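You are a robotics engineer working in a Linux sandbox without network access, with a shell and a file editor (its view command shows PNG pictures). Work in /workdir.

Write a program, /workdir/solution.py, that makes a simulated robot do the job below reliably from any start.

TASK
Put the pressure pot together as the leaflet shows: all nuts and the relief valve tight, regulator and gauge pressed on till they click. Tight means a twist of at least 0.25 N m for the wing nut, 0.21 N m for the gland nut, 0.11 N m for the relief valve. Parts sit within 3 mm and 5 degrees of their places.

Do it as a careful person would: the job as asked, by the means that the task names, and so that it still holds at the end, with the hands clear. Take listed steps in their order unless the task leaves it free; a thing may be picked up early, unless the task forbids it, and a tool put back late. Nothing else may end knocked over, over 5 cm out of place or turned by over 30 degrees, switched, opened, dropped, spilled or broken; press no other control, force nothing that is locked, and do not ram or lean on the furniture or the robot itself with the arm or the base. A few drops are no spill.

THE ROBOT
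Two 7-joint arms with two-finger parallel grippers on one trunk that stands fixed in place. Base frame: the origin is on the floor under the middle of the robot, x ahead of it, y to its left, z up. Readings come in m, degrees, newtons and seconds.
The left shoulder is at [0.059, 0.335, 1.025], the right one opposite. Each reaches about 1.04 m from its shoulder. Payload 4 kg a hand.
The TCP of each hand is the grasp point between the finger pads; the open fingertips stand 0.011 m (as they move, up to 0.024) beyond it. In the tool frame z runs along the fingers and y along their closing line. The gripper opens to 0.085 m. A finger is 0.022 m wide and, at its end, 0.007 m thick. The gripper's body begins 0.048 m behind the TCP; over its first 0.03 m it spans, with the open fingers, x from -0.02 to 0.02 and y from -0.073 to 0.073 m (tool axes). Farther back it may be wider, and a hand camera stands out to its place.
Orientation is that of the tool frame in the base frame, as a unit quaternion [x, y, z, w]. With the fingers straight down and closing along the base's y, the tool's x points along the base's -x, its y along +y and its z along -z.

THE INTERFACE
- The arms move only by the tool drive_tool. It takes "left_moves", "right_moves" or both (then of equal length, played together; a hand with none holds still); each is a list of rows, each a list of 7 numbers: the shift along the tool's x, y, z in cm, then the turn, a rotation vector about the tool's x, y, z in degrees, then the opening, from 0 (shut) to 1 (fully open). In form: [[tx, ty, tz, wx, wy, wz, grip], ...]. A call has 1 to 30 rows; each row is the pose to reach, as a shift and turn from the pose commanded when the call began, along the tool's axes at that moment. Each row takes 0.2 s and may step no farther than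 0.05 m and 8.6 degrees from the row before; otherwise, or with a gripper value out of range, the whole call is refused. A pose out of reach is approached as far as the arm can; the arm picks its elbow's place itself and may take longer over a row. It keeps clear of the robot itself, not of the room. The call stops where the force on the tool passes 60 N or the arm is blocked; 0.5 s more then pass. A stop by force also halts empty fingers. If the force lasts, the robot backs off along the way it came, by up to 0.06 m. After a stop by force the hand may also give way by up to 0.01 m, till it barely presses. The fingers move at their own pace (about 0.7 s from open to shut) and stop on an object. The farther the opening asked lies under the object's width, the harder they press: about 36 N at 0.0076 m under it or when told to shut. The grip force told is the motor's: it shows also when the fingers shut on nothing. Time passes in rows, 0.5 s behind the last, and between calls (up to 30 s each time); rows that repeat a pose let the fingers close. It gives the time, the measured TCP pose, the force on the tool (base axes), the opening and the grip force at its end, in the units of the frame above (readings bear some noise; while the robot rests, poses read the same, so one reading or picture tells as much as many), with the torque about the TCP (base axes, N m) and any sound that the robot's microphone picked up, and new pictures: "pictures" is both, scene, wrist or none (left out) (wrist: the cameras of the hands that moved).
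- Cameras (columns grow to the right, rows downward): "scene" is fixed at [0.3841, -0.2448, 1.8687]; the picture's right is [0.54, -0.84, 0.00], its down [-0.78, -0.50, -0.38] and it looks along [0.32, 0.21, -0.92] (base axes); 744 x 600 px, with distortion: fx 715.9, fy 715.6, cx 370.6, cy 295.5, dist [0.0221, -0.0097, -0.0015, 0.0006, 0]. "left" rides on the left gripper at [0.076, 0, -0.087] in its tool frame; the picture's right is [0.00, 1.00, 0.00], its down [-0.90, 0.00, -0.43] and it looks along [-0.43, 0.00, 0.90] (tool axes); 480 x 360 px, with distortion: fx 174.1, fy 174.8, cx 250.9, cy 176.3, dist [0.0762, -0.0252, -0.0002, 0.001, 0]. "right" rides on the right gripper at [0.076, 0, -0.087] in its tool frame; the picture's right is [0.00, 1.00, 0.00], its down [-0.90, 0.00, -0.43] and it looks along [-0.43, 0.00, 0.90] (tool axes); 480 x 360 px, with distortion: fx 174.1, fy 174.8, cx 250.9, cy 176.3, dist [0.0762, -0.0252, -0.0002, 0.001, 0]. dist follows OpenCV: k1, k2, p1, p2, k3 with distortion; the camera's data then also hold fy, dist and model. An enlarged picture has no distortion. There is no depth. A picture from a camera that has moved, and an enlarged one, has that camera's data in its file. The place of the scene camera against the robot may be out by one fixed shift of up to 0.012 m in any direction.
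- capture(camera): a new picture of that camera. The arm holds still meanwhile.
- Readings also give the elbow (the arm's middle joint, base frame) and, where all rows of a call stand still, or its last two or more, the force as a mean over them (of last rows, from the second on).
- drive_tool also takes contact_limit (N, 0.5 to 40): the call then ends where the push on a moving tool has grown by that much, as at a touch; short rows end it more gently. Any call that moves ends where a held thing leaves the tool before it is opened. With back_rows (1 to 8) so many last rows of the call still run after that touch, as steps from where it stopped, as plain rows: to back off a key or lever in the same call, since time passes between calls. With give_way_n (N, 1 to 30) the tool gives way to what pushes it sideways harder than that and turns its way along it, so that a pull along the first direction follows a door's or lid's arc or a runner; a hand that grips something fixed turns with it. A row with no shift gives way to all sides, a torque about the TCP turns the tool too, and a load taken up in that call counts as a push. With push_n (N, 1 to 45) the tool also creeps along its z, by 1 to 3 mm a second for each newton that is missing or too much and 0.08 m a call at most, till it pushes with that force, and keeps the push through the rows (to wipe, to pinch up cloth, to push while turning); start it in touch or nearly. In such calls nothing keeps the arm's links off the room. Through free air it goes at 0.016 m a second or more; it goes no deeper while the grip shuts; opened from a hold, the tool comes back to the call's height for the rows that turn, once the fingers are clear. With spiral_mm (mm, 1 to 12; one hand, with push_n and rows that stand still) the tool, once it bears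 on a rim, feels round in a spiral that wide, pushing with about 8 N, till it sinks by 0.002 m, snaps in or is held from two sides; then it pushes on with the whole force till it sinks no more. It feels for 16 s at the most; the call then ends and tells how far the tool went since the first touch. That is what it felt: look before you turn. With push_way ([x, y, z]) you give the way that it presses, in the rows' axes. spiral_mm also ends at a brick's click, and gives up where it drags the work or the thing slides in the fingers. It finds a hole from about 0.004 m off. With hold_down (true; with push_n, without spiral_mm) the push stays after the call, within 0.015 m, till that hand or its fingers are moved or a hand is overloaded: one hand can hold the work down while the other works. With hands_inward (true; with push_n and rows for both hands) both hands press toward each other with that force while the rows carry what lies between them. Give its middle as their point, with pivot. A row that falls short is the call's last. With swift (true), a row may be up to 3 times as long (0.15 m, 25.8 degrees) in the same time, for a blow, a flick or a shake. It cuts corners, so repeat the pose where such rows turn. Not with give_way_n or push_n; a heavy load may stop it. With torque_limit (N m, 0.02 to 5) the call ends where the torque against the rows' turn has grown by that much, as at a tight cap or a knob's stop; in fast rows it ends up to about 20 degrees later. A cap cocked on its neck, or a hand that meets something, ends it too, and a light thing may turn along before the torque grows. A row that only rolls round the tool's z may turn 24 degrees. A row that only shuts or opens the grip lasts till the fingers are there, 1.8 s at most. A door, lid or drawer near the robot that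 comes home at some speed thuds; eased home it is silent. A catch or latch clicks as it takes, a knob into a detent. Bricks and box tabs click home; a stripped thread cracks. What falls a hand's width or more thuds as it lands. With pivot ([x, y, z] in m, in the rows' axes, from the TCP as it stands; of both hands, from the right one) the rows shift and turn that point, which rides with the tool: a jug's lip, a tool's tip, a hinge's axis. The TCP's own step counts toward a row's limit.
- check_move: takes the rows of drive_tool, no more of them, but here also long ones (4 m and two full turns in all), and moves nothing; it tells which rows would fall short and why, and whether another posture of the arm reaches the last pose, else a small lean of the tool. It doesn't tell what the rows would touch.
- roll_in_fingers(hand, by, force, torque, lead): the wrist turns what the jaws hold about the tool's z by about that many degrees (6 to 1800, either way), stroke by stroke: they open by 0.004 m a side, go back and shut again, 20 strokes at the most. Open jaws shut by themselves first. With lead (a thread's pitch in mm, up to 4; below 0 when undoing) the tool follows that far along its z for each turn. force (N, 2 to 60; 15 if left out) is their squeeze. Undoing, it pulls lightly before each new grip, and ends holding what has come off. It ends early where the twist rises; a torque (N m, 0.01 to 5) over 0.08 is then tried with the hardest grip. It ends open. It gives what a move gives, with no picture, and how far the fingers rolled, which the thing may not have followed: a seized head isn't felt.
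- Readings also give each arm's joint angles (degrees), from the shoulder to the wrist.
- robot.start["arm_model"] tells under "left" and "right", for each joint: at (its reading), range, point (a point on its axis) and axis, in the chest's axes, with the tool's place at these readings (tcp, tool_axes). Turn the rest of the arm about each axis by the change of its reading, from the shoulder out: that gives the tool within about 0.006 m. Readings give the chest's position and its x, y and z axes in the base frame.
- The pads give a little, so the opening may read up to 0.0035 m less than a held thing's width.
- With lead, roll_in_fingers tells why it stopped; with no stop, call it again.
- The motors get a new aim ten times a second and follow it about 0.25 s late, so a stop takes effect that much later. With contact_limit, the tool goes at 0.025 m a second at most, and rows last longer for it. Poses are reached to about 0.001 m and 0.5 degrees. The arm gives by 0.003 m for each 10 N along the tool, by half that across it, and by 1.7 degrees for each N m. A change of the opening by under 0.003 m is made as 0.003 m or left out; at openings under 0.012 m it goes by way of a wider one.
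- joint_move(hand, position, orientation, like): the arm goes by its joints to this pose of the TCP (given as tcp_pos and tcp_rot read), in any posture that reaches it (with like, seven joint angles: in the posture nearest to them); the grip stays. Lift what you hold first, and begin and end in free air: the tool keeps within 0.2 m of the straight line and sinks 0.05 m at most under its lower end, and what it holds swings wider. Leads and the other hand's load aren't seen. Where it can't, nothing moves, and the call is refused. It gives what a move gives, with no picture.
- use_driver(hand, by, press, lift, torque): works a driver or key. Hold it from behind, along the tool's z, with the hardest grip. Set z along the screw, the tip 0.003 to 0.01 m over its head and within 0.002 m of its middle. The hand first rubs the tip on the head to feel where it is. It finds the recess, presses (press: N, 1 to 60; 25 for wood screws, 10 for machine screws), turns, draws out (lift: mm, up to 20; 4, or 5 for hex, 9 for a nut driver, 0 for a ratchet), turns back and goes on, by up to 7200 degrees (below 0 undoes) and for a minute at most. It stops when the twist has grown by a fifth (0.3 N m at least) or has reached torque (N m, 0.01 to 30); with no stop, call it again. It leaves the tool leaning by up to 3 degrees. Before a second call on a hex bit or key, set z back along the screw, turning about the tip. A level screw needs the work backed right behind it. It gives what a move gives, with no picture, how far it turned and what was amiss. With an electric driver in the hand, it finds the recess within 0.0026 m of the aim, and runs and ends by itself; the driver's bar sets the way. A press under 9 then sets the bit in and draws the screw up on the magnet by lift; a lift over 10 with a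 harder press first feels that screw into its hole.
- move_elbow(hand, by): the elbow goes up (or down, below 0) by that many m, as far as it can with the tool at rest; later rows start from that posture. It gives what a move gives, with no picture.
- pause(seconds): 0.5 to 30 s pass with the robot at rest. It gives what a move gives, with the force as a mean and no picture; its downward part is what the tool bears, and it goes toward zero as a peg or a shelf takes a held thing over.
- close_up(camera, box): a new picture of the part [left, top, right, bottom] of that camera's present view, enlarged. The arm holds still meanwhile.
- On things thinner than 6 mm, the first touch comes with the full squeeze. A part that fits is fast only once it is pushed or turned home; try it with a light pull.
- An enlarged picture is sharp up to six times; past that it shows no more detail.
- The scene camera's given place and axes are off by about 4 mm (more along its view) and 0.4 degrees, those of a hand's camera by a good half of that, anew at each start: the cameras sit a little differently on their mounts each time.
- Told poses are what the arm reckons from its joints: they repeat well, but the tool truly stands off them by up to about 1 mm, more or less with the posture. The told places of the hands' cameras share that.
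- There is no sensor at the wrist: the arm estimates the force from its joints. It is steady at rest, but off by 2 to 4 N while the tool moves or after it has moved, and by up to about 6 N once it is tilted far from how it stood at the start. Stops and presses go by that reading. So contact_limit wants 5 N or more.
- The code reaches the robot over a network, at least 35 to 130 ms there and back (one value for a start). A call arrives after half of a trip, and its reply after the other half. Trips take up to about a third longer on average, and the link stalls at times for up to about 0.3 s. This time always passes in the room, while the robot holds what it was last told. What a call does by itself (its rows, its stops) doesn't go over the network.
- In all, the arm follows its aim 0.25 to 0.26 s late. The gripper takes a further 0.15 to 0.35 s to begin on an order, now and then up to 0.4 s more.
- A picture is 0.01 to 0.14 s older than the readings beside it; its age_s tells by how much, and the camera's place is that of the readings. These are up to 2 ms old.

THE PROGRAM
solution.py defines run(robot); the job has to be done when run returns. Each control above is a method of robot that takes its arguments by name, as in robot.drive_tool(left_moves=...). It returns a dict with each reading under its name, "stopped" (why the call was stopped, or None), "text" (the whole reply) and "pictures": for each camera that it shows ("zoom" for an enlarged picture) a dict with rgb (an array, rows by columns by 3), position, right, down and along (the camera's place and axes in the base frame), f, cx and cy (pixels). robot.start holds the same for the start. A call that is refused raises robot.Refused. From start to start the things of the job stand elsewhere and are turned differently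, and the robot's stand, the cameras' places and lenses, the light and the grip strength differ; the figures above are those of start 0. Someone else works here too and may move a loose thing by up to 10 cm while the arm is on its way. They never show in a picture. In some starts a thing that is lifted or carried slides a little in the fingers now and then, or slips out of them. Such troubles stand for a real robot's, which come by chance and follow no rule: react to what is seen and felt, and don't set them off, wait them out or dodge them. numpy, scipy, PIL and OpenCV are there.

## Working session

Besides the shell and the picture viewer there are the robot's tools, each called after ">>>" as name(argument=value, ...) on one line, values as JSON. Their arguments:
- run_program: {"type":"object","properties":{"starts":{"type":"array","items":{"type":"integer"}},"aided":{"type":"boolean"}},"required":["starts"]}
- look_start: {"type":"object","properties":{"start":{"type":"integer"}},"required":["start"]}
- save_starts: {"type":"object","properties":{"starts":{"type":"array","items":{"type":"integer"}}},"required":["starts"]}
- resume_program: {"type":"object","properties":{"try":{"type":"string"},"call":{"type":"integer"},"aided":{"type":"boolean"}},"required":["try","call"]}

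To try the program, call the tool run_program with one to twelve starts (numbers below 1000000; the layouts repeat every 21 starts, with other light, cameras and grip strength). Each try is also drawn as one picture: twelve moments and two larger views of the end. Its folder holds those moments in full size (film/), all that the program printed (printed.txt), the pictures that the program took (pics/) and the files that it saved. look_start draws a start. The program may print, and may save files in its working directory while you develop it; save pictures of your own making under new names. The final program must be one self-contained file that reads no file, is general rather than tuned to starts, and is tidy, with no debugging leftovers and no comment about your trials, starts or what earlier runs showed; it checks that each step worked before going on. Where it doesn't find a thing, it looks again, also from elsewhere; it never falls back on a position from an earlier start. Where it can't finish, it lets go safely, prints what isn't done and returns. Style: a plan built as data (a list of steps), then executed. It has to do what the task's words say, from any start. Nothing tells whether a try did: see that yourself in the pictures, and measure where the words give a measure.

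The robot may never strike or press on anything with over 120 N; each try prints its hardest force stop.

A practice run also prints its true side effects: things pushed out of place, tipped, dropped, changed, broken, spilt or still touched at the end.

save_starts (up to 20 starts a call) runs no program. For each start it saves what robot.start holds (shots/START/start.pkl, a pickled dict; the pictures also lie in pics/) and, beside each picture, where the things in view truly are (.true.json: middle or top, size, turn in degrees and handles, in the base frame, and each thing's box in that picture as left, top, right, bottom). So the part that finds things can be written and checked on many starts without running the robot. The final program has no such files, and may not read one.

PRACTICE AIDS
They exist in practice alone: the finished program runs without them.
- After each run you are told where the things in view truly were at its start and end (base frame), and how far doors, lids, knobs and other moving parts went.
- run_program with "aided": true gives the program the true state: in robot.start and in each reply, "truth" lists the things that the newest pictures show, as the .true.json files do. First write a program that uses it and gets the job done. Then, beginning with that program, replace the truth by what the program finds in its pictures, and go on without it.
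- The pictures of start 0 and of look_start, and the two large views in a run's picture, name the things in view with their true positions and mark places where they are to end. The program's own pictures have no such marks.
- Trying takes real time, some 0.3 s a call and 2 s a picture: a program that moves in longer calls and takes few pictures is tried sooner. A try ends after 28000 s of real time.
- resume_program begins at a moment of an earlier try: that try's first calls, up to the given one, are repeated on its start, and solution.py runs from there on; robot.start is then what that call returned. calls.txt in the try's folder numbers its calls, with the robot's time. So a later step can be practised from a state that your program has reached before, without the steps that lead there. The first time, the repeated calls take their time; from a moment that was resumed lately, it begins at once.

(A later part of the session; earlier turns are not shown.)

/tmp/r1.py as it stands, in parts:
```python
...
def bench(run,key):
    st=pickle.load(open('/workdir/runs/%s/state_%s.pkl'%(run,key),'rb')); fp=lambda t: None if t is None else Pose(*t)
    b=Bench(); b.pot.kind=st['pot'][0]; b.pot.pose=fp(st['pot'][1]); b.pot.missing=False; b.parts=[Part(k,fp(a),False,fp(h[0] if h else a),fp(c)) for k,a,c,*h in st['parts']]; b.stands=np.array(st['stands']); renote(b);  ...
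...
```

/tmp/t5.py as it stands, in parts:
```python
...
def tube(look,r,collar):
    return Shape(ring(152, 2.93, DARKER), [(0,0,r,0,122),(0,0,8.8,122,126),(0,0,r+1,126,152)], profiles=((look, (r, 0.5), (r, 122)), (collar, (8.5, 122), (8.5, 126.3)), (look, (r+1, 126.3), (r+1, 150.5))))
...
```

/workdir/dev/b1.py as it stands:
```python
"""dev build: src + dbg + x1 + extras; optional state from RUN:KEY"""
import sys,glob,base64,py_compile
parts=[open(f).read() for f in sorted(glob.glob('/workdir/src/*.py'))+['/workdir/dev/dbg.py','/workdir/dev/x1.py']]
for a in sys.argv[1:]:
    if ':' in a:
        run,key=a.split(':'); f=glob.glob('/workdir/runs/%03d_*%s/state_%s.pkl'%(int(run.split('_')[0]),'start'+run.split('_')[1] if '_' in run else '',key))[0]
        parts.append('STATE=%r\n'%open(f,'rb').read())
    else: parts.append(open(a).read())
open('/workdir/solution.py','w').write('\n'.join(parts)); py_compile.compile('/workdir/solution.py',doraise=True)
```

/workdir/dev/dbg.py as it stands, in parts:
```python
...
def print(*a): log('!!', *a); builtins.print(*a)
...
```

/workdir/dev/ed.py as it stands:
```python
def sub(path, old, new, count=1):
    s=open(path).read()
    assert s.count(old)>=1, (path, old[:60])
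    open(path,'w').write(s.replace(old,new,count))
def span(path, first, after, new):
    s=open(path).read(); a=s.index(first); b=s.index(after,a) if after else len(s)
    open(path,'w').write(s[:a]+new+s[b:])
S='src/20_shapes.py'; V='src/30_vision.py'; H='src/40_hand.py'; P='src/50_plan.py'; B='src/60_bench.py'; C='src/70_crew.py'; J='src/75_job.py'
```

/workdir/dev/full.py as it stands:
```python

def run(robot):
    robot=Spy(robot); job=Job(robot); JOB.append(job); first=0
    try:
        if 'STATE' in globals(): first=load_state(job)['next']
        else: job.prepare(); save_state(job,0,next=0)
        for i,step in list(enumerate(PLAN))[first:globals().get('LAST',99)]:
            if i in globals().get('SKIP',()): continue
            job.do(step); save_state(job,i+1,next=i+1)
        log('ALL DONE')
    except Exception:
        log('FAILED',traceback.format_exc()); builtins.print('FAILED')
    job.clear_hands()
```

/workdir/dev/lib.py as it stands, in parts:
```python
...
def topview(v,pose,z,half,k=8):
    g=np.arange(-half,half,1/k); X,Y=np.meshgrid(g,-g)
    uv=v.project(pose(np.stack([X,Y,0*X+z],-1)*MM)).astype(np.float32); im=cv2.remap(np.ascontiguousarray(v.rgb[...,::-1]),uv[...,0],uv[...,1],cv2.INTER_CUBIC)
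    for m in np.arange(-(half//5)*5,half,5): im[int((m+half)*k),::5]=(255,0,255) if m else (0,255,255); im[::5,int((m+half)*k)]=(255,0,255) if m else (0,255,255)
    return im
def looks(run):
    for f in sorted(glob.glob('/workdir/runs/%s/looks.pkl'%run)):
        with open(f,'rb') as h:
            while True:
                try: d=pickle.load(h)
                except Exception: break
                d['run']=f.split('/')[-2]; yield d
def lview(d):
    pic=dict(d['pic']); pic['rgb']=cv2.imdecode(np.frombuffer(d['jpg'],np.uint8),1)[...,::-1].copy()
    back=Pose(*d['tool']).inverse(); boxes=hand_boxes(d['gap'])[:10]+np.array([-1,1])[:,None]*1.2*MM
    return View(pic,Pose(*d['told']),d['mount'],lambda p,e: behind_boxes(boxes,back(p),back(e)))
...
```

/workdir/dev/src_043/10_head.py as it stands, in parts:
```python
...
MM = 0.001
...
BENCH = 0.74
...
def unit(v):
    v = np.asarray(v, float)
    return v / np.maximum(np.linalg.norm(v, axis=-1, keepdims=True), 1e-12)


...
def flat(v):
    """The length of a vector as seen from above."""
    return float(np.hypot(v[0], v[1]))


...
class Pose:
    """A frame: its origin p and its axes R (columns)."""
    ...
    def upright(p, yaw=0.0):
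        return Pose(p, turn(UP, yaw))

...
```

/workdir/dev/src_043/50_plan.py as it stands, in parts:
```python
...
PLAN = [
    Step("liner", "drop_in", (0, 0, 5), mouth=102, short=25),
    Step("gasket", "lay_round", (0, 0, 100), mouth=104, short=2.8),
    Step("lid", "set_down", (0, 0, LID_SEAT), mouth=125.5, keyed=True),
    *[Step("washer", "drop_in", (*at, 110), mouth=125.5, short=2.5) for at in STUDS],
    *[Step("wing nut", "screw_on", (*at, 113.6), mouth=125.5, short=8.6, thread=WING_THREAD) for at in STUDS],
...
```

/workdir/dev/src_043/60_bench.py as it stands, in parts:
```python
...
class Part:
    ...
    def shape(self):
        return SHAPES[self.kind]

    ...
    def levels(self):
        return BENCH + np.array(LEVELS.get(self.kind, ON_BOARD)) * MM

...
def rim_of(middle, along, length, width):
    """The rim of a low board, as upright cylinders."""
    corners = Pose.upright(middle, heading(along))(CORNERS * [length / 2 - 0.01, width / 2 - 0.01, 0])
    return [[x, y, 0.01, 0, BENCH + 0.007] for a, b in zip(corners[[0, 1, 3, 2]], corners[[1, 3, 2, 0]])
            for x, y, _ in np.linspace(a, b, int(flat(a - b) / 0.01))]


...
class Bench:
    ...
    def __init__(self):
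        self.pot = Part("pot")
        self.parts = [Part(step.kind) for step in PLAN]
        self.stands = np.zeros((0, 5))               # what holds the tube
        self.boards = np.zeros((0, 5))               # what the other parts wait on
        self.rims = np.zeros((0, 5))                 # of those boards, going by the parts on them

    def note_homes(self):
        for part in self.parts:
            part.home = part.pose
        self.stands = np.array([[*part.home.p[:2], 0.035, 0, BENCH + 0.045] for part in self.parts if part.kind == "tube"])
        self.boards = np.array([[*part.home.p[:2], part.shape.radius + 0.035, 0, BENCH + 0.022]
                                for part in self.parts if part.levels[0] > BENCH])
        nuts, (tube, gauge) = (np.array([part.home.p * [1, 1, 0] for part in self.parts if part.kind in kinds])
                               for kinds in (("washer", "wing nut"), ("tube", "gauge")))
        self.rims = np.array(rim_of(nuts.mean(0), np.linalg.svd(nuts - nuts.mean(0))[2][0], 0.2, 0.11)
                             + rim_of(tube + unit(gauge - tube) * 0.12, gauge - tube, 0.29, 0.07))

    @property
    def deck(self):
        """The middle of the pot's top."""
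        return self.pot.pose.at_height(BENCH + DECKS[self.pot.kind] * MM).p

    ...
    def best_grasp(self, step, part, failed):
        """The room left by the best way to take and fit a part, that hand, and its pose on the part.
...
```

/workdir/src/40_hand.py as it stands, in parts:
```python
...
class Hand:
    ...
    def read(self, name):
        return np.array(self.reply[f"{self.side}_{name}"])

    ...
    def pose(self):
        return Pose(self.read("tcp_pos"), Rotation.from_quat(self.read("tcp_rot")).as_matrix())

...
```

View /tmp/a.png

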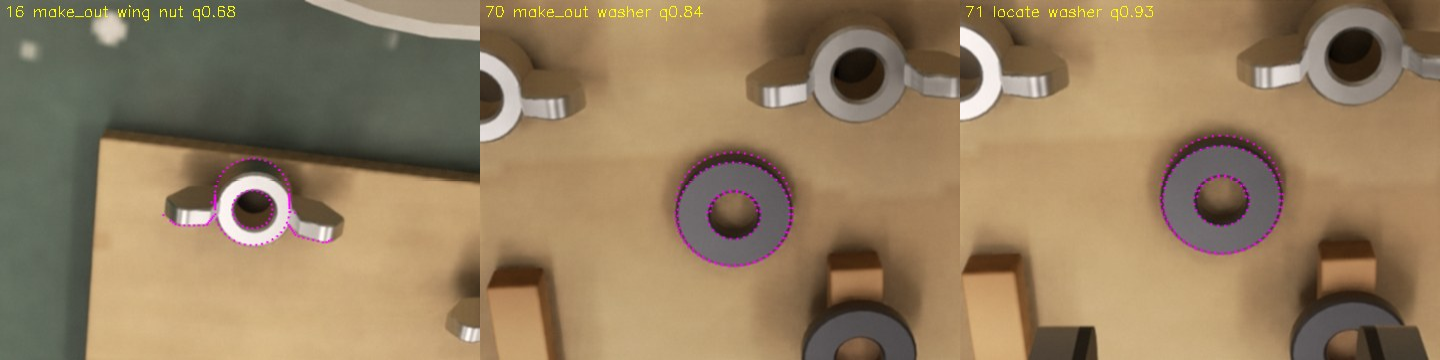

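```bash
cd /workdir; cat dev/lib.py; cat dev/x1.py; python3 dev/fits.py 043_158 1,2,3 3 480; grep -n "washer" runs/043_start158/log.txt | sed -n 1,12p | cut -c1-150; cat src/20_shapes.py | sed -n 60,170p
```

```text
import glob,json,pickle,sys,time
from scipy.optimize import least_squares
for _f in sorted(glob.glob('/workdir/src/*.py')): exec(compile(open(_f).read(),_f,'exec'))
np.set_printoptions(suppress=True, precision=4, linewidth=200)
def loadpic(path):
    p=json.load(open(path+'.json')); p['rgb']=cv2.imread(path+'.png')[...,::-1].copy(); return p
def overlay(view,shape,pose,text='',k=1,im=None,marks=True):
    if im is None: im=cv2.resize(np.ascontiguousarray(view.rgb[...,::-1]),None,fx=k,fy=k,interpolation=cv2.INTER_CUBIC)
    e=seen_edges(view,shape,pose)
    for u in view.project(pose(e[:,:3])): cv2.circle(im,tuple(int(round(((c+0.5)*k-0.5)*16)) for c in u),12,(255,0,255),-1,cv2.LINE_AA,4)
    cv2.putText(im,text,(4,16),0,0.5,(0,255,255),1)
    return im
def sheet(ims,cols,W=480,path='/tmp/a.png'):
    ims=[cv2.resize(i,(W,W*3//4),interpolation=cv2.INTER_AREA) for i in ims]
    while len(ims)%cols: ims.append(np.zeros_like(ims[0]))
    cv2.imwrite(path,np.vstack([np.hstack(ims[i:i+cols]) for i in range(0,len(ims),cols)]))
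def ps(p): return '(%.1f %.1f %.1f) yaw %.1f tilt %.1f'%(*(p.p*1000),p.yaw,p.tilt)
def ring_stats(view,shape,pose,reach=1.5*MM,marks=False):
    e=seen_edges(view,shape,pose)
    miss,sl,clear,pix=edge_misses(view,e,pose,reach,pose.R)
    P=pose(e[:,:3]); uv=view.project(P); _,n,_,_=steps_across(view,e,pose,2)
    per=np.sum((view.project(pose(e[:,:3]+1e-4*e[:,6:9]))-uv)*n,1)/0.1
    key=np.round(np.column_stack([e[:,2]/MM,np.hypot(e[:,0],e[:,1])/MM,e[:,11]]),1); out=[]
    for k in np.unique(key,axis=0):
        m=np.all(key==k,1)
        if m.sum()>5:
            d=(miss/per)[m]; out.append('z%.1f r%.1f s%d n%d: %+.2f±%.2f c%.2f'%(*k,m.sum(),np.median(d),1.48*np.median(abs(d-np.median(d))),clear[m].mean()))
    return ' | '.join(out)
def unwrap(view,pose,z,r0,r1,k=12,W=900,marks=(),at=(0,0)):
    a=np.linspace(0,2*np.pi,W,endpoint=False); r=np.arange(r1,r0,-1/k)
    P=np.stack([r[:,None]*np.cos(a)+at[0],r[:,None]*np.sin(a)+at[1],np.full((len(r),W),z)],-1)*MM
    uv=view.project(pose(P)).astype(np.float32); im=cv2.remap(np.ascontiguousarray(view.rgb[...,::-1]),uv[...,0],uv[...,1],cv2.INTER_CUBIC)
    for m in marks: im[int((r1-m)*k),::6]=(255,0,255)
    im[-2:]=0
    return im
def dview(d,mount=np.zeros(6)):
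    back=Pose(*d['tool']).inverse(); boxes=hand_boxes(d['gap'])[:10]+np.array([-1,1])[:,None]*1.2*MM
    return View(d['pic'],Pose(*d['tool'])@CAMERA,mount,lambda p,e: behind_boxes(boxes,back(p),back(e)))
def bundle(views,make,x0,sig,solids,iters=(3,2,1,0.6,0.4),verbose=True):
    """make(x)->(mount,pose,edges). numeric bundle"""
    x=np.array(x0,float); sig=np.array(sig,float)
    for reach in iters:
        mount,pose,E=make(x); found=[]
        for v in views:
            v.remount(mount); eye=pose.inverse()(v.eye)
            fac=np.sum(unit(eye-E[:,:3])*E[:,6:9],1); keep=(E[:,11]==ALL)|(E[:,11]*fac>0)
            P=pose(E[:,:3]); keep&=~behind(solids,E[:,:3],eye,-0.7*MM)&v.shows(P)
            if v.hidden: keep&=~v.hidden(P,v.eye)
            if keep.sum()<3: continue
            miss,sl,clear,pix=edge_misses(v,E[keep],pose,reach*MM,np.eye(3)); uv,n,_,_=steps_across(v,E[keep],pose,2)
            found.append((v,keep,uv+n*miss[:,None],n,clear,pix))
        def res(x):
            mount,pose,E=make(x); out=[]
            for v,keep,uv,n,clear,pix in found:
                v.remount(mount); out.append(np.sum((v.project(pose(E[keep,:3]))-uv)*n,1)*pix/MM*np.sqrt(clear))
            return out
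        r=least_squares(lambda y:np.r_[np.concatenate(res(y))/max(0.15,0.2*reach)*0.4,(y-x0)/sig],x,x_scale=sig,loss='soft_l1',f_scale=0.5,max_nfev=8); x=r.x
    if verbose: print('per view rms',np.round([1.48*np.median(abs(o)) for o in res(x)],2))
    return x
TN={'pot':'pressure pot','liner':'pot liner','gasket':'lid gasket','lid':'pot lid','tube':'pick-up tube','washer':'clamp washer','wing nut':'wing nut','gland nut':'gland nut','valve':'relief valve','regulator':'air regulator','gauge':'air gauge','board':'nut board','block':'fittings block'}
def layout(n):
    out={}
    for m in (n%21,n%21+21):
        for f in glob.glob('/workdir/shots/%d/pics/*.true.json'%m):
            d=json.load(open(f)); d=d if isinstance(d,list) else d['things']
            for t in d:
                k=[a for a,b in TN.items() if b==t['name']]
                if not k: continue
                p=np.array(t['centre']); p[2]=t['foot_top_z'][0]; yaw=t['yaw']+90
                if k[0]=='regulator': p-=toward(yaw+90)*0.0065
                L=out.setdefault(k[0],[])
                if all(flat(q.p-p)>0.01 for q in L): L.append(Pose.upright(p,yaw))
    return out
M5=dict(right=np.array([-1.6549,0.6687,-3.9106,1.1883,-2.985,-0.9628])*MM,left=np.array([-0.1096,0.9956,1.404,0.6074,-0.6968,-0.3212])*MM)
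def refine(V,rings,solids,pose,zsig=0.7,rsig=0.7,show=True):
    """rings: list of (z,r,cue,sign,side[,at]); refine z,r with per-view shifts"""
    nR=len(rings); nV=len(V); x=np.zeros(2*nR+2+2*nV); x0=x.copy(); sig=np.r_[np.tile([zsig,rsig],nR),5,5,np.full(2*nV,0.25)]
    ns=[int(np.clip(6*r[1],36,160)) for r in rings]
    def edges(x): return np.vstack([ring(r[0]+x[2*i],r[1]+x[2*i+1],*r[2:],n=ns[i]) for i,r in enumerate(rings)])
    idx=np.repeat(np.arange(nR),ns)
    def vp(x,j): return pose.shifted(np.r_[x[2*nR:2*nR+2]+x[2*nR+2+2*j:2*nR+4+2*j],0]*MM)
    for reach in (1.0,0.7,0.5,0.3,0.25):
        E=edges(x); found=[]
        for j,v in enumerate(V):
            p=vp(x,j); eye=p.inverse()(v.eye); fac=np.sum(unit(eye-E[:,:3])*E[:,6:9],1); keep=(E[:,11]==ALL)|(E[:,11]*fac>0)
            P=p(E[:,:3]); keep&=~behind(solids,E[:,:3],eye,-1.0*MM)&v.shows(P)
            if v.hidden: keep&=~v.hidden(P,v.eye)
            if keep.sum()<3: continue
            miss,sl,clear,pix=edge_misses(v,E[keep],p,reach*MM,np.eye(3)); uv,n,_,_=steps_across(v,E[keep],p,2)
            found.append((j,keep,uv+n*miss[:,None],n,clear,pix))
        def res(x):
            E=edges(x); return np.concatenate([np.sum((V[j].project(vp(x,j)(E[keep,:3]))-uv)*n,1)*pix/MM*np.sqrt(clear) for j,keep,uv,n,clear,pix in found])
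        x=least_squares(lambda y:np.r_[res(y)/max(0.1,0.3*reach)*0.5,(y-x0)/sig],x,loss='soft_l1',f_scale=0.5,max_nfev=6).x
    r=res(x); ii=np.concatenate([idx[f[1]] for f in found]); cl=np.concatenate([f[4] for f in found])
    for i,g in enumerate(rings):
        m=ii==i
        if m.any(): print('   ',g,'-> z%.2f r%.2f  mad %.2f clear %.2f n%d'%(g[0]+x[2*i],g[1]+x[2*i+1],1.48*np.median(abs(r[m])),cl[m].mean(),m.sum()))
    print('    pos',(pose.p*1000)[:2]+x[2*nR:2*nR+2],'shifts',np.round(x[2*nR+2:],2))
def topview(v,pose,z,half,k=8):
    g=np.arange(-half,half,1/k); X,Y=np.meshgrid(g,-g)
    uv=v.project(pose(np.stack([X,Y,0*X+z],-1)*MM)).astype(np.float32); im=cv2.remap(np.ascontiguousarray(v.rgb[...,::-1]),uv[...,0],uv[...,1],cv2.INTER_CUBIC)
    for m in np.arange(-(half//5)*5,half,5): im[int((m+half)*k),::5]=(255,0,255) if m else (0,255,255); im[::5,int((m+half)*k)]=(255,0,255) if m else (0,255,255)
    return im
def looks(run):
    for f in sorted(glob.glob('/workdir/runs/%s/looks.pkl'%run)):
        with open(f,'rb') as h:
            while True:
                try: d=pickle.load(h)
                except Exception: break
                d['run']=f.split('/')[-2]; yield d
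def lview(d):
    pic=dict(d['pic']); pic['rgb']=cv2.imdecode(np.frombuffer(d['jpg'],np.uint8),1)[...,::-1].copy()
    back=Pose(*d['tool']).inverse(); boxes=hand_boxes(d['gap'])[:10]+np.array([-1,1])[:,None]*1.2*MM
    return View(pic,Pose(*d['told']),d['mount'],lambda p,e: behind_boxes(boxes,back(p),back(e)))
def tpose(name,t):
    p=np.array(t['centre']); p[2]=t['foot_top_z'][0]; yaw=t['yaw']+90
    if name=='regulator': p-=toward(yaw+90)*0.0065
    return Pose.upright(p,yaw)
def tview(d,*but):
    """view with occluders from the truth"""
    v=lview(d); fingers=v.hidden; S=[np.zeros((0,5))]
    for k,n in TN.items():
        if k in SHAPES and k not in but:
            S+=[cylinders(SHAPES[k],tpose(k,t)) for t in d['truth'].get(n,[]) if t['tilt']<10]
    S=np.vstack(S); v.hidden=lambda p,e: fingers(p,e)|behind(S,p+2.5*MM*unit(e-p),e,0.5*MM)
    return v

def renote(b):
    poses=[p.pose for p in b.parts]
    for p in b.parts: p.pose=p.home
    b.note_homes()
    for p,q in zip(b.parts,poses): p.pose=q

def tp(p): return None if p is None else (p.p.tolist(),p.R.tolist())
def fp(t): return None if t is None else Pose(*t)
def save_state(job,key,**extra):
    b=job.bench
    st=dict(pot=(b.pot.kind,tp(b.pot.pose)),parts=[(p.kind,tp(p.pose),tp(p.seat),tp(p.home)) for p in b.parts],stands=b.stands.tolist(),boards=b.boards.tolist(),
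            hands=[((h.mount.tolist(),tp(h.camera)),h.opening,tp(h.aim),h.landings,h.load and (b.parts.index(h.load.part),tp(h.load.pose),h.load.gap,h.load.quality)) for h in job.hands.values()],extra=extra)
    pickle.dump(st,open('state_%s.pkl'%key,'wb'),2); log('=== state',key,'after call',SPY[0].n)
def load_state(job):
    st=pickle.loads(STATE); b=job.bench; b.pot.kind=st['pot'][0]; b.pot.pose=fp(st['pot'][1]); b.pot.missing=False; b.parts=[Part(k,fp(a),False,fp(h[0] if h else a),fp(c)) for k,a,c,*h in st['parts']]; b.stands=np.array(st['stands']); renote(b)
    for h,(m,o,a,l,ld) in zip(job.hands.values(),st['hands']): h.mount,h.camera,h.opening,h.aim,h.landings,h.load=*((np.array(m[0]),fp(m[1])) if len(m)==2 else (np.array(m),CAMERA)),o,fp(a),l,ld and Load(b.parts[ld[0]],fp(ld[1]),ld[2],ld[-1])
    return st['extra']
def tlog(*names):
    for n in names: log('   TRUE',n,[(t['centre'],t['yaw'],t['tilt'],t['foot_top_z']) for t in SPY[0].truth.get(TN[n],[])])

def renote(b):
    poses=[p.pose for p in b.parts]
    for p in b.parts: p.pose=p.home
    b.note_homes()
    for p,q in zip(b.parts,poses): p.pose=q
/workdir/runs/043_start158 3
11:  assign washer 0.83 TRUE+2.8+2.8+0.0 y+0 t0 0.79 TRUE+2.5+2.2+0.0 y+0 t0 0.79 TRUE+2.9+2.5+0.0 y+0 t0 | next ['0.63 (559 282)']
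515:> pick washer
518:  fit65 locate washer (583.1 -281.7 755.7) yaw 0.0 tilt 0.0 q0.93 d-0.1-0.0-0.3 TRUE+0.9-0.3+0.3 y+0 t0
521:  fit66 locate washer (583.3 -281.8 755.6) yaw 0.0 tilt 0.0 q0.93 d+0.1+0.1-0.1 TRUE+0.7-0.2+0.4 y+0 t0
522:  fit67 settle washer (583.0 -281.7 755.3) yaw 0.0 tilt 0.0 q0.91 d-0.3+0.0-0.3 TRUE+1.0-0.3+0.7 y+0 t0
523:  fit68 settle washer (583.5 -281.8 756.0) yaw 0.0 tilt 0.0 q0.93 d+0.4-0.0-0.0 TRUE+0.5-0.2+0.0 y+0 t0
527:  fit69 check_load washer (583.3 -282.1 756.0) yaw 0.0 tilt 0.0 q0.79 d-0.1-0.2-0.0 TRUE+0.7-0.9+0.0 y+0 t1
533:DROP washer (614.4 -322.2 781.0) yaw 0.0 tilt 0.0
536:!! trouble: the washer slipped out of the fingers
540:  cands washer 0.86 (615 -322 746) t0; washer 0.86 (615 -322 746) t0; washer 0.86 (615 -322 746) t0; washer 0.85 (615 -322 746) t0;
541:> examine washer 
546:  made out washer q0.84 (614.4 -321.7 748.4) yaw -132.6 tilt 0.0 TRUE+0.6-1.3-0.4 t0
    marks: np.ndarray = None             # edges that tell how it is turned
    flanks: list = field(default_factory=list)   # (x, y, r, z0, z1, look): sides of cylinders
    period: float = 360.0
    sketch: np.ndarray = None            # edges to search by, where the body's are too fine for that
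    profiles: tuple = ()                 # (look, corners (r, z) from the bottom up) of turned bodies, for any side
    bar: bool = False                    # whether it shows as a pale bar along its axis

    def __post_init__(self):
        self.solids = np.array(self.solids, float).reshape(-1, 5) * MM
        self.radius = float(max(np.hypot(x, y) + r for x, y, r, _, _ in self.solids))
        self.height = float(self.solids[:, 4].max())
        self.middle = UP * self.height / 2
        self.extent = float(np.hypot(self.radius, self.height / 2))

    @property
    def plain(self):
        """The same part as it looks from afar."""
        body = self.body if self.sketch is None else self.sketch
        return Shape(body, self.solids / MM, profiles=self.profiles, bar=self.bar)

    def near(self, at, radius):
        """The same part with only the marks round one spot."""
        return Shape(self.marks[np.hypot(*(self.marks[:, :2] / MM - at[:2]).T) < radius], self.solids / MM)


STUDS = [tuple(toward(a)[:2] * 83) for a in (0, 120, -120)]
PIN, VALVE_PORT, REGULATOR_PORT, GAUGE_PORT = (-86.4, 0), (-45, 0), (24, 38), (24, -38)
PORTS = {VALVE_PORT: (5, 23.5), REGULATOR_PORT: (5.7, 27), GAUGE_PORT: (4, 27)}      # radius and top
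LID_SEAT = 104
NEEDLE, ACROSS_NEEDLE = toward(135), toward(225)
STUD_TIPS = [ring(125.5, 2.95, ANY, at=at) for at in STUDS]
FLANGE = ring(94.5, 95.7, LIGHTER, NEAR)
LID_MARKS = np.vstack([ring(6, 7.7, RED, at=PIN), ring(33.3, 5.3, DARKER), ring(34, 6.2, DARKER)]
                      + [hexagon(z, r, BRASS, side, at) for at in PORTS for z, r, side in ((14, 10.2, FAR), (6.2, 10, NEAR))]
                      + [ring(top, r - 1.1, ANY, at=at) for at, (r, top) in PORTS.items()])
LID_SOLIDS = [(0, 0, 95.2, 0, 6), (0, 0, 13, 6, 25), (0, 0, 10, 25, 33.3)] + [(*at, 9, 6, 14) for at in PORTS] \
    + [(*at, r, 14, top - 0.5) for at, (r, top) in PORTS.items()]
POT_SOLIDS = [(0, 0, 65, 0, 94), (0, 0, 95, 94, 100), (*PIN, 3, 100, 111.3)] + [(*at, 4, 100, 123) for at in STUDS]

SHAPES = {
    "pot": Shape(
        np.vstack([ring(100, 95.05, LIGHTER, FAR, n=160), FLANGE]), POT_SOLIDS,
        np.vstack([drum(100, 111.3, 3, RED, PIN)] + STUD_TIPS), [(*PIN, 3, 101, 110.5, RED)]),
    "liner": Shape(
        np.vstack([ring(95, 61.1, LIGHTER, FAR), ring(95, 59.2, DARKER), ring(95, 61.1, ANY, NEAR)]),
        [(0, 0, 60.5, 0, 95)], sketch=drum(0.5, 95, 60.9, LIGHTER)),
    "gasket": Shape(
        np.vstack([drum(0.3, 3.7, 76.3, RED), ring(3.7, 66, NOT_RED, NEAR)]),
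        [(*(toward(a)[:2] * 71), 5, 0, 4) for a in range(0, 360, 10)]),
    "lid": Shape(
        np.vstack([ring(6, 95.2, LIGHTER, FAR, n=160), ring(0.5, 95.7, LIGHTER, NEAR)]), LID_SOLIDS,
        np.vstack([LID_MARKS] + [ring(6, 4.5, DARKER, at=at) for at in STUDS])),
    "closed pot": Shape(
        np.vstack([ring(LID_SEAT + 6, 95.2, LIGHTER, n=160), FLANGE]),
        POT_SOLIDS + [(x, y, r, z0 + LID_SEAT, z1 + LID_SEAT) for x, y, r, z0, z1 in LID_SOLIDS],
        np.vstack([raised(LID_MARKS, LID_SEAT)] + STUD_TIPS)),
    "washer": Shape(
        np.vstack([drum(0.3, 3.4, 10.93, DARKER), ring(4, 10.4, LIGHTER), ring(4, 4.95, DARKER),
                   ring(3.4, 4.38, LIGHTER, NEAR)]), [(0, 0, 11, 0, 4)],
        sketch=np.vstack([drum(0.3, 3.4, 10.93, ANY), ring(3.4, 4.38, ANY)])),
    "wing nut": Shape(
        np.vstack([ring(10.3, 4.31, DARKER, n=48), ring(11, 7.9, ANY)]),
        [(0, 0, 8.5, 0, 10.4)] + [(0, y, 2.2, 4, 19) for y in (-17, -14, -11, 11, 14, 17)],
        wings(), period=180.0),
    "tube": Shape(
        np.vstack([ring(152, 2.93, DARKER, n=36), ring(152, 4.5, LIGHTER, n=36), ring(150.1, 5.96, ANY, FAR),
                   ring(126.2, 8.8, ANY), ring(121.8, 8.6, ANY, NEAR), ring(0.3, 5, ANY, NEAR)]),
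        [(0, 0, 5, 0, 122), (0, 0, 8.8, 122, 126), (0, 0, 6, 126, 150.5), (0, 0, 4.5, 150.5, 152)],
        flanks=[(0, 0, 6, 130, 149, ANY), (0, 0, 5, 3, 115, ANY)]),
    "gland nut": Shape(
        np.vstack([ring(15.3, 7.15, DARKER, n=48), ring(15.3, 14.93, ANY),
                   ring(15.1, 15.3, BRASS, FAR), ring(0.6, 15.5, BRASS, NEAR)]), [(0, 0, 15.5, 0, 15.3)]),
    "valve": Shape(
        np.vstack([ring(33.9, 7.54, RED, FAR), ring(26.6, 6.7, RED, NEAR), ring(22, 9.92, BRASS, FAR),
                   ring(0.7, 10, BRASS, NEAR)]),
        [(0, 0, 10, 0, 22), (0, 0, 7.5, 27, 34), (0, 0, 6, 22, 36)],
        flanks=[(0, 0, 10, 2, 21, BRASS), (0, 0, 7.5, 28, 33, RED)]),
    "regulator": Shape(
        np.vstack([ring(58, 11, LIGHTER), ring(55.6, 13.2, BLUE, FAR), ring(40.5, 13.9, BLUE, NEAR),
                   ring(18.8, 14.87, DARKER, NEAR)]),
        [(0, 0, 11, 0, 18), (0, 0, 15, 18, 39), (0, 0, 13.3, 39, 56), (0, 0, 11, 56, 58), (0, 23, 4, 24, 32)],
        np.vstack([line((x, 18, 28), (x, 27, 28), (x, 0, 0), ANY, n=10) for x in (4.4, -4.4)]
                  + [line((-3, 28, 29), (3, 28, 29), (0, 1, 0), ANY, n=4)]),
        [(0, 0, 14, 42, 54, BLUE), (0, 0, 15, 20, 37, DARKER)]),
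    "gauge": Shape(
        np.vstack([ring(37.3, 17.97, LIGHTER), drum(20, 36, 20.4, DARKER)]),
        [(0, 0, 11, 0, 19), (0, 0, 20.5, 19, 36)],
        np.vstack([line(NEEDLE * 3 + side * 0.45 + UP * 37.3, NEEDLE * 13 + side * 0.45 + UP * 37.3, side, DARKER, n=14)
                   for side in (ACROSS_NEEDLE, -ACROSS_NEEDLE)])),
}


def fallen(kind, faces, *profiles, **more):
    return Shape(np.vstack(faces), SHAPES[kind].solids / MM, profiles=profiles, **more)


FALLEN = SHAPES | {                      # the parts as they look when they lean or lie
    "liner": fallen("liner", [ring(95, 59.2, DARKER)], (ANY, (61.1, 0), (61.1, 95))),
    "wing nut": fallen("wing nut", [ring(10.3, 4.31, DARKER), ring(0, 4.31, DARKER)], (ANY, (8.3, 0.5), (8, 10.8)),
                       marks=wing_outlines(), sketch=wing_outlines(), period=180.0),
    "tube": Shape(ring(152, 2.93, DARKER), [(0, 0, 3, 0, 122), (0, 0, 8.8, 122, 126), (0, 0, 4, 126, 152)], bar=True,
                  profiles=((STEEL, (3, 0.5), (3, 122)), (STEEL, (8.5, 122), (8.5, 126.3)), (STEEL, (4, 126.3), (4, 151)))),
    "gland nut": fallen("gland nut", [ring(15.3, 7.15, DARKER), ring(0, 10.9, ANY)], (BRASS, (15.4, 0.3), (15.4, 15.3))),
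    "valve": fallen("valve", [ring(0, 5, DARKER)], (BRASS, (9.9, 0.5), (9.7, 22), (5.2, 26)),
                    (RED, (6, 26), (7.5, 28.6), (7.5, 34), (4.7, 36))),
    "regulator": fallen("regulator", [ring(0, 6, DARKER)], (BRASS, (10.1, 0), (10.1, 15.5)),
                        (DARKER, (11, 15.7), (14.9, 18.8), (14.4, 37)), (BLUE, (13.5, 39), (13.5, 55.2), (10.3, 58))),
    "gauge": fallen("gauge", [ring(37.3, 17.97, LIGHTER), ring(0, 5.2, DARKER)], (BRASS, (10.2, 0.5), (10.2, 17)),
                    (DARKER, (15.7, 18.3), (20.5, 20.3), (20.3, 36.2), (19.2, 37.3))),
}
```

```bash
cd /workdir; cat > /tmp/t1.py <<'E'
exec(open('/workdir/dev/lib.py').read())
ims=[]
for d in looks('043_start158'):
    if 'candidates' in d['who'] and 600<d['n']<615 and len(ims)<1:
        v=lview(d); ims.append(topview(v,Pose.upright((0.5835,-0.2818,0.74),-4.6+9.2*0),16,60,6)); print(d['n'])
    if 'sight' in d['who'] and 'approach' in d['who'] and 580<d['n']<605 and len(ims)<2:
        v=lview(d); ims.append(topview(v,Pose.upright((0.5835,-0.2818,0.74),4.6),16,60,6)); print(d['n'])
cv2.imwrite('/tmp/a.png',np.hstack(ims))
E
OMP_NUM_THREADS=1 python3 /tmp/t1.py
```

```text
592
```

View /tmp/a.png

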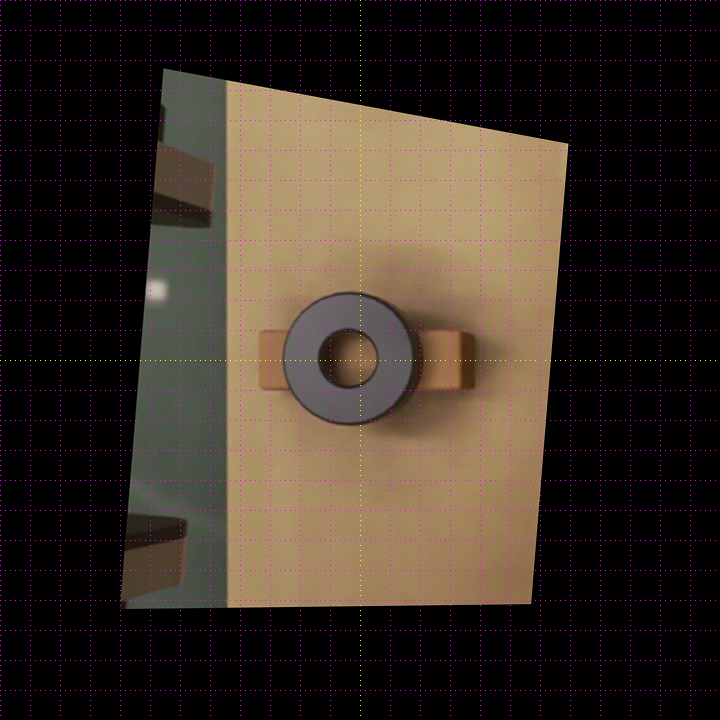

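```bash
cd /workdir; python3 - <<'E'
exec(open('dev/ed.py').read())
span(B,'''    def note_homes(self):''','''    @property
    def deck''','''    def note_homes(self):
        """Notes where the parts stand at first, and from that where the things are that they stand on."""
        for part in self.parts:
            part.home = part.pose
        washers, nuts, (tube,), (gauge,) = (np.array([part.home.p * [1, 1, 0] for part in self.parts if part.kind == kind])
                                            for kind in ("washer", "wing nut", "tube", "gauge"))
        middle = np.vstack([washers, nuts]).mean(0)
        along, across, _ = np.linalg.svd(np.vstack([washers, nuts]) - middle)[2]
        bars = [[*(washer + across * off * MM)[:2], 0.0055, 0, BENCH + 0.016] for washer in washers for off in range(-12, 13, 6)]
        self.stands = np.array([[*tube[:2], 0.035, 0, BENCH + 0.045], *bars])
        self.boards = np.array([[*part.home.p[:2], part.shape.radius + 0.035, 0, BENCH + 0.022]
                                for part in self.parts if part.levels[0] > BENCH])
        self.rims = np.array(rim_of(middle, along, 0.2, 0.11) + rim_of(tube + unit(gauge - tube) * 0.12, gauge - tube, 0.29, 0.07))

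''')
sub(B,"# what holds the tube","# what holds the tube and the washers")
E
for s in 160 163 161 165 167; do echo "== $s"; grep "^> pick\|^> put\|^!!\|RESULT\|DROP\|where\|made out" runs/043_start$s/log.txt | grep -v "refused" | cut -c1-130 | sed 's/made out/mo/; s/trouble: //; s/the //g' | awk '{printf "%s | ", $0} END {print ""}' | cut -c1-2600; done
```

```text
== 160
> pick wing nut | DROP wing nut (632.9 -185.9 883.4) yaw -2.3 tilt 21.7 | !! wing nut slipped out of fingers |   mo wing nut q0.60 (706.8 -185.6 749.2) yaw -89.5 tilt 90.3 TRUE-0.3+0.5-1.2 t90 | > pick wing nut | > pick_fallen wing nut | > put_back right | !! wing nut doesn't stand yet |   mo wing nut q0.78 (555.2 -504.4 740.4) yaw -63.7 tilt 0.0 TRUE-0.2+0.4+0.1 t0 | > pick wing nut | !! wing nut slid in fingers | > put_back right | > pick wing nut | RESULT 6 wing nut ok 84 calls 221s TRUE+0.1+0.6+0.6 t0 | > put_back right | > pick gauge | DROP gauge (717.6 444.7 859.8) yaw -6.0 tilt 40.6 | !! gauge slipped out of fingers |   mo gauge q0.77 (610.0 476.6 777.5) yaw -180.0 tilt 179.8 TRUE-0.1+0.5-1.5 t180 | > pick gauge | > pick_fallen gauge | > put_back left | !! gauge doesn't stand yet |   mo gauge q0.72 (695.2 423.5 760.4) yaw 104.9 tilt 89.8 TRUE-0.3+0.5-0.4 t90 | > pick gauge | > pick_fallen gauge | > put_back left | !! hand was stopped on its way | > put_back left | !! gauge slipped out of fingers |   mo gauge q0.43 (716.1 339.2 725.9) yaw 150.3 tilt 7.9 TRUE-2.3+3.1+19.2 t165 | > pick gauge | > pick_fallen gauge | > put_back left | !! gauge isn't where it was |   mo gauge q0.82 (711.2 429.4 777.6) yaw 180.0 tilt 179.8 TRUE-0.3-0.4-1.6 t180 | > pick gauge | > pick_fallen gauge | > put_back left | !! gauge doesn't stand yet |   mo gauge q0.69 (695.3 422.8 761.1) yaw 104.9 tilt 89.8 TRUE-0.3+0.2-0.1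 t90 | > pick gauge | > pick_fallen gauge | > put_back left | RESULT 12 gauge ok 179 calls 570s TRUE-0.2-0.2-0.2 t0 | > put_back left | > pick washer | DROP washer (572.2 -303.9 785.4) yaw -0.0 tilt 0.2 | !! washer slipped out of fingers |   mo washer q0.88 (572.5 -303.4 748.6) yaw -25.7 tilt 0.0 TRUE+0.5+0.4-0.6 t0 | > pick washer | RESULT 3 washer ok 24 calls 92s TRUE-0.0+0.4-0.2 t0 | > put_back right | > pick gland nut | DROP gland nut (692.5 134.1 887.2) yaw 5.2 tilt 41.8 | !! gland nut slipped out of fingers |   mo gland nut q0.79 (705.1 183.9 761.7) yaw 180.0 tilt 179.8 TRUE-0.2+0.1-0.1 t180 | > pick gland nut | > pick_fallen gland nut | > put_back left | !! gland nut doesn't stand yet |   mo gland nut q0.71 (617.8 473.0 756.0) yaw 112.1 tilt 89.8 TRUE-0.6+0.0-1.0 t90 | > pick gland nut | > pick_fallen gland nut | > put_back left | RESULT 10 gland nut ok 76 calls 178s TRUE-0.2+0.4+0.5 t0 | > put_back left | > pick wing nut | !! wing nut isn't where it was |   mo wing nut q0.77 (594.2 -184.1 749.3) yaw 1.8 tilt 0.0 TRUE-0.2+0.1-0.8 t0 | > pick wing nut | DROP wing nut (655.1 -224.4 831.8) yaw 1.6 tilt 38.0 | !! wing nut slipped out of fingers |   mo wi
== 163
> pick wing nut | DROP wing nut (651.0 -218.6 861.8) yaw -6.0 tilt 20.7 | !! wing nut slipped out of fingers |   mo wing nut q0.54 (656.7 -217.3 749.5) yaw -104.8 tilt 88.8 TRUE+0.4-0.4-1.7 t90 | > pick wing nut | > pick_fallen wing nut | > put_back right | !! wing nut doesn't stand yet |   mo wing nut q0.53 (572.8 -469.9 748.6) yaw 8.5 tilt 91.6 TRUE-0.4+0.7-0.4 t90 | > pick wing nut | > pick_fallen wing nut | > put_back right | !! wing nut doesn't stand yet |   mo wing nut q0.67 (565.2 -459.7 740.2) yaw -29.3 tilt 0.0 TRUE-0.2-0.3+0.3 t0 | > pick wing nut | > pick wing nut | RESULT 6 wing nut ok 99 calls 305s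 TRUE-0.1+0.1+1.1 t0 | > put_back right | > pick gauge | DROP gauge (743.5 422.6 855.2) yaw 9.9 tilt 32.0 | !! gauge slipped out of fingers |   mo gauge q0.26 (585.5 303.4 754.8) yaw -99.4 tilt 98.3 TRUE+370.4+975.0-734.2 t180 |   mo gauge q0.13 (735.3 -374.2 773.0) yaw -179.6 tilt 170.4 TRUE+215.4+1672.2-737.2 t180 |   mo gauge q0.25 (950.2 -104.7 754.1) yaw -92.4 tilt 90.3 TRUE+1.5+1382.8-736.0 t180 |   mo gauge q0.31 (994.9 297.0 760.4) yaw 169.8 tilt 72.1 TRUE-25.1+995.4-747.9 t180 |   mo gauge q0.27 (977.9 73.2 771.9) yaw 91.2 tilt 93.2 TRUE-26.3+1240.7-752.9 t180 |   mo gauge q0.20 (443.6 259.1 765.1) yaw -179.6 tilt 90.2 TRUE+491.4+1036.9-747.0 t180 | !! can't find gauge |   mo gauge q0.26 (938.4 86.4 743.3) yaw 2.4 tilt 45.7 TRUE+1.8+1210.4-737.9 t180 |   mo gauge q0.17 (761.5 -277.9 723.0) yaw 105.2 tilt 26.6 TRUE+193.4+1566.1-721.1 t180 |   mo gauge q0.22 (612.0 332.4 744.7) yaw -176.2 tilt 89.2 TRUE+358.8+966.3-727.0 t180 | !! can't find gauge | RESULT 12 gauge FAIL can't find gauge 207 calls 1092s  |   where [([0.953, 1.296, 0.018], 180)] | > pick washer | DROP washer (584.0 -357.4 790.0) yaw -0.1 tilt 0.4 | !! washer slipped out of fingers |   mo washer q0.59 (583.6 -361.4 744.6) yaw -103.0 tilt 21.4 TRUE+0.6+0.2-0.5 t23 | > pick washer | > pick_fallen washer | > pick washer | > pick_fallen washer | > put_back right | RESULT 3 washer ok 54 calls 90s TRUE-0.0-0.3-0.0 t0 | > put_back right | > pick gland nut | DROP gland nut (702.4 421.0 870.5) yaw -0.6 tilt 26.5 | !! gland nut slipped out of fingers |   mo gland nut q0.72 (607.3 413.4 761.5) yaw 179.1 tilt 162.0 TRUE-1.5+1.8-2.2 t162 | > pick gland nut | > pick_fallen gland nut | > put_back left | !! gland nut doesn't stand yet |   mo gland nut q0.75 (719.3 420.0 755.7) yaw 180.0 tilt 179.0 TRUE+0.8+1.1+2.0 t169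 | > pick gland nut | > pick_fallen gland nut | > put_back left | !! gland nut doesn't stand yet |   mo gland nut q0.69 (673.6 486.2 755.4) yaw -72.3 tilt 89.8 TRUE-1.0+0.4-0.4 t
== 161
> pick wing nut | DROP wing nut (649.7 -206.6 859.9) yaw -4.2 tilt 20.8 | !! wing nut slipped out of fingers |   mo wing nut q0.57 (597.9 -205.2 757.2) yaw 174.7 tilt 90.7 TRUE+0.6+0.3-1.1 t90 | > pick wing nut | > pick_fallen wing nut | !! fingers didn't close on wing nut |   mo wing nut q0.71 (617.1 -203.9 756.7) yaw -170.5 tilt 91.0 TRUE-0.2-0.9-0.5 t90 | > pick wing nut | > pick_fallen wing nut | > put_back right | !! wing nut doesn't stand yet |   mo wing nut q0.82 (565.6 -459.3 740.4) yaw -26.0 tilt 0.0 TRUE+0.4+0.3+0.1 t0 | > pick wing nut | > pick wing nut | RESULT 6 wing nut ok 92 calls 281s TRUE-0.6-0.5+0.6 t0 | > put_back right | > pick gauge | DROP gauge (734.4 486.6 892.2) yaw -8.7 tilt 41.5 | !! gauge slipped out of fingers |   mo gauge q0.72 (714.8 488.2 748.9) yaw -107.9 tilt 62.7 TRUE+0.3-0.3+0.8 t63 | > pick gauge | > pick_fallen gauge | > put_back left | RESULT 12 gauge ok 51 calls 155s TRUE+0.2+0.2+1.2 t0 | > put_back left | > pick washer | DROP washer (614.4 -339.1 793.2) yaw -0.0 tilt 0.1 | !! washer slipped out of fingers |   mo washer q0.91 (614.9 -339.6 748.4) yaw 0.0 tilt 0.0 TRUE+0.1-0.4-0.4 t0 | > pick washer | RESULT 3 washer ok 29 calls 158s TRUE-0.1-0.2-0.2 t0 | > put_back right | > pick gland nut | DROP gland nut (738.7 463.4 921.4) yaw -3.4 tilt 42.2 | !! gland nut slipped out of fingers |   mo gland nut q0.87 (792.8 526.8 755.6) yaw -180.0 tilt 179.9 TRUE+0.2+0.2+0.0 t180 | > pick gland nut | > pick_fallen gland nut | > put_back left | !! gland nut doesn't stand yet |   mo gland nut q0.75 (686.4 387.4 755.1) yaw 79.4 tilt 90.1 TRUE-0.5+0.2+0.9 t90 | > pick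 gland nut | > pick_fallen gland nut | > put_back left | RESULT 10 gland nut ok 80 calls 225s TRUE+0.2-0.3-0.7 t0 | > put_back left | > pick wing nut | > pick wing nut | > pick wing nut | DROP wing nut (689.0 -295.7 822.1) yaw -3.9 tilt 43.4 | !! wing nut slipped out of fingers |   mo wing nut q0.67 (713.0 -304.3 754.4) yaw 143.9 tilt 126.0 TRUE-0.1+0.0-1.8 t126 | > pick wing nut | > pick_fallen wing nut | > pick wing nut | > pick_fallen wing nut | !! fingers didn't close on wing nut |   mo wing nut q0.58 (709.6 -299.1 749.4) yaw -87.1 tilt 91.4 TRUE+1.0+0.7-1.2 t90 | > pick wing nut | > pick_fallen wing nut | > put_back right | !! wing nut slipped out of fingers |   mo wing nut q0.40 (691.9 -411.5 743.1) yaw -4.1 tilt 27.8 TRUE-98.3+86.1+6.5 t0 |   mo wing nut q0.41 (698.0 -389.9 754.0) yaw -39.2 tilt 132.3 TRUE-101.1+58.0+10.4 t0 |   mo wing nut q0.60 (746.4 -234.8 744.3) yaw -45.5 tilt 80.8 TRUE-156.4-95.2+12.1 t0 | > pick wing nut | > pick_fallen wing nut | !! there
== 165
> pick wing nut | DROP wing nut (660.0 -276.4 856.6) yaw 5.6 tilt 20.1 | !! wing nut slipped out of fingers |   mo wing nut q0.83 (665.8 -275.1 739.3) yaw 4.8 tilt 0.0 TRUE+0.2+0.1+1.2 t0 | > pick wing nut | !! there is no room to take wing nut |   mo wing nut q0.75 (665.9 -274.9 739.8) yaw 5.8 tilt 0.0 TRUE+0.1-0.1+0.7 t0 | > pick wing nut | > pick_fallen wing nut | > put_back right | RESULT 6 wing nut ok 61 calls 231s TRUE+0.7+0.7+0.7 t0 | > put_back right | > pick gauge | DROP gauge (728.7 110.9 865.8) yaw 20.9 tilt 35.6 | !! gauge slipped out of fingers |   mo gauge q0.75 (728.8 107.6 749.9) yaw 153.3 tilt 63.1 TRUE-0.5+0.1-0.1 t63 | > pick gauge | > pick_fallen gauge | > put_back left | RESULT 12 gauge ok 50 calls 157s TRUE+0.1+0.3+0.0 t0 | > put_back left | > pick washer | DROP washer (631.2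 -295.2 785.5) yaw 0.1 tilt 0.4 | !! washer slipped out of fingers |   mo washer q0.77 (631.5 -295.5 747.8) yaw -0.0 tilt 0.0 TRUE+0.5+0.5+0.2 t0 | > pick washer | RESULT 3 washer ok 29 calls 136s TRUE+0.6+0.5+0.0 t0 | > put_back right | > pick gland nut | DROP gland nut (718.8 114.3 895.5) yaw 3.1 tilt 30.9 | !! gland nut slipped out of fingers |   mo gland nut q0.88 (720.2 54.7 756.3) yaw 180.0 tilt 179.8 TRUE-0.2-0.7-0.7 t180 | > pick gland nut | > pick_fallen gland nut | > put_back left | !! gland nut doesn't stand yet |   mo gland nut q0.75 (528.2 232.7 756.0) yaw -77.0 tilt 90.1 TRUE+0.8-0.3-0.0 t90 | > pick gland nut | > pick_fallen gland nut | > put_back left | RESULT 10 gland nut ok 75 calls 200s TRUE+0.3-0.2+0.1 t0 | > put_back left | > pick wing nut | DROP wing nut (629.5 -190.4 851.0) yaw 5.5 tilt 23.3 | !! wing nut slipped out of fingers |   mo wing nut q0.69 (615.9 -191.0 747.5) yaw 5.1 tilt 0.0 TRUE+0.1+1.0+1.0 t0 | > pick wing nut | RESULT 7 wing nut ok 32 calls 90s TRUE+0.2+1.2+1.0 t0 | > put_back right | 
== 167
> pick wing nut | DROP wing nut (650.6 -264.6 856.2) yaw 1.9 tilt 21.5 | !! wing nut slipped out of fingers |   mo wing nut q0.78 (660.4 -263.8 740.7) yaw 2.6 tilt 0.0 TRUE-0.4-0.2-0.2 t0 | > pick wing nut | RESULT 6 wing nut ok 28 calls 106s TRUE-0.6+0.4+1.0 t0 | > put_back right | > pick gauge | DROP gauge (747.7 485.8 860.7) yaw -0.7 tilt 39.7 | !! gauge slipped out of fingers |   mo gauge q0.90 (746.0 562.6 778.1) yaw 180.0 tilt 179.9 TRUE-1.0+1.4-2.1 t180 | > pick gauge | > pick_fallen gauge | > put_back left | !! gauge doesn't stand yet |   mo gauge q0.20 (602.4 360.0 735.1) yaw 164.0 tilt 23.0 TRUE+93.5+19.1+9.3 t90 |   mo gauge q0.79 (690.8 396.9 760.8) yaw -81.9 tilt 90.0 TRUE+0.1+1.0+0.2 t90 | > pick gauge | > pick_fallen gauge | > put_back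 left | RESULT 12 gauge ok 98 calls 319s TRUE+0.2+1.5-0.3 t0 | > put_back left | > pick washer | DROP washer (624.1 -269.8 780.0) yaw 0.0 tilt 0.4 | !! washer slipped out of fingers |   mo washer q0.90 (624.7 -270.5 748.6) yaw -0.0 tilt 0.0 TRUE+0.3+0.5-0.6 t0 | > pick washer | RESULT 3 washer ok 28 calls 167s TRUE+0.8-0.1-0.1 t0 | > put_back right | > pick gland nut | RESULT 10 gland nut FAIL gland nut slipped out of fingers 15 calls 16s  |   where [([0.589, 0.368, 0.756], 0)] | > pick wing nut | !! wing nut isn't where it was |   mo wing nut q0.71 (594.9 -264.7 748.5) yaw 21.2 tilt 0.0 TRUE+0.1+0.7+0.0 t0 | > pick wing nut | DROP wing nut (653.9 -302.1 805.8) yaw 20.6 tilt 30.5 | !! wing nut slipped out of fingers |   mo wing nut q0.61 (656.7 -297.3 749.5) yaw -83.0 tilt 90.8 TRUE-0.1+0.6-1.4 t90 | > pick wing nut | > pick_fallen wing nut | !! fingers didn't close on wing nut |   mo wing nut q0.64 (667.7 -304.8 748.8) yaw 137.0 tilt 89.0 TRUE+0.4+0.4-1.0 t90 | > pick wing nut | > pick_fallen wing nut | > put_back right | !! wing nut doesn't stand yet |   mo wing nut q0.77 (648.5 -435.6 740.9) yaw 71.0 tilt 0.0 TRUE-0.5+0.6-0.4 t0 | > pick wing nut | RESULT 7 wing nut ok 79 calls 293s TRUE+0.1-0.2+0.8 t0 | > put_back right | 
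```

```bash
cd /workdir; python3 dev/b1.py dev/full.py; cat > /tmp/n1.py <<'E'
exec(open('/tmp/r1.py').read().split("if __name__")[0])
for run in ('035_start134','035_start137','035_start141'):
    for key in (0,1,2,3,6,9,10,11,12,13):
        try: b=bench(run,key)
        except Exception as e: continue
        step=PLAN[key]; loose=[p for p in b.parts if p.kind==step.kind and not p.seat]
        p=min(loose,key=lambda p:flat(p.pose.p-b.pot.pose.p)); t=time.time()
        room,side,g=b.best_grasp(step,p,[]); print(step.kind[:6],'%.1f'%(room*1000),side[0],'l%.0f'%(180-g.tilt),end=' | ')
    print()
E
OMP_NUM_THREADS=1 python3 /tmp/n1.py
```

```text
liner 30.0 r l0 | gasket 30.0 r l0 | lid 30.0 l l0 | washer 10.5 r l10 | wing n 4.7 r l0 | tube 30.0 l l10 | gland  6.9 l l0 | valve 5.1 l l0 | gauge -5.6 l l20 | regula 22.6 r l10 | 
liner 30.0 r l0 | gasket 6.5 r l0 | lid 30.0 l l10 | washer 10.5 r l0 | wing n 10.6 r l0 | tube 19.1 l l0 | gland  1.5 l l0 | valve 3.2 l l0 | gauge 4.6 l l0 | regula 4.7 l l0 | 
liner 30.0 r l0 | gasket 6.5 r l0 | 
```

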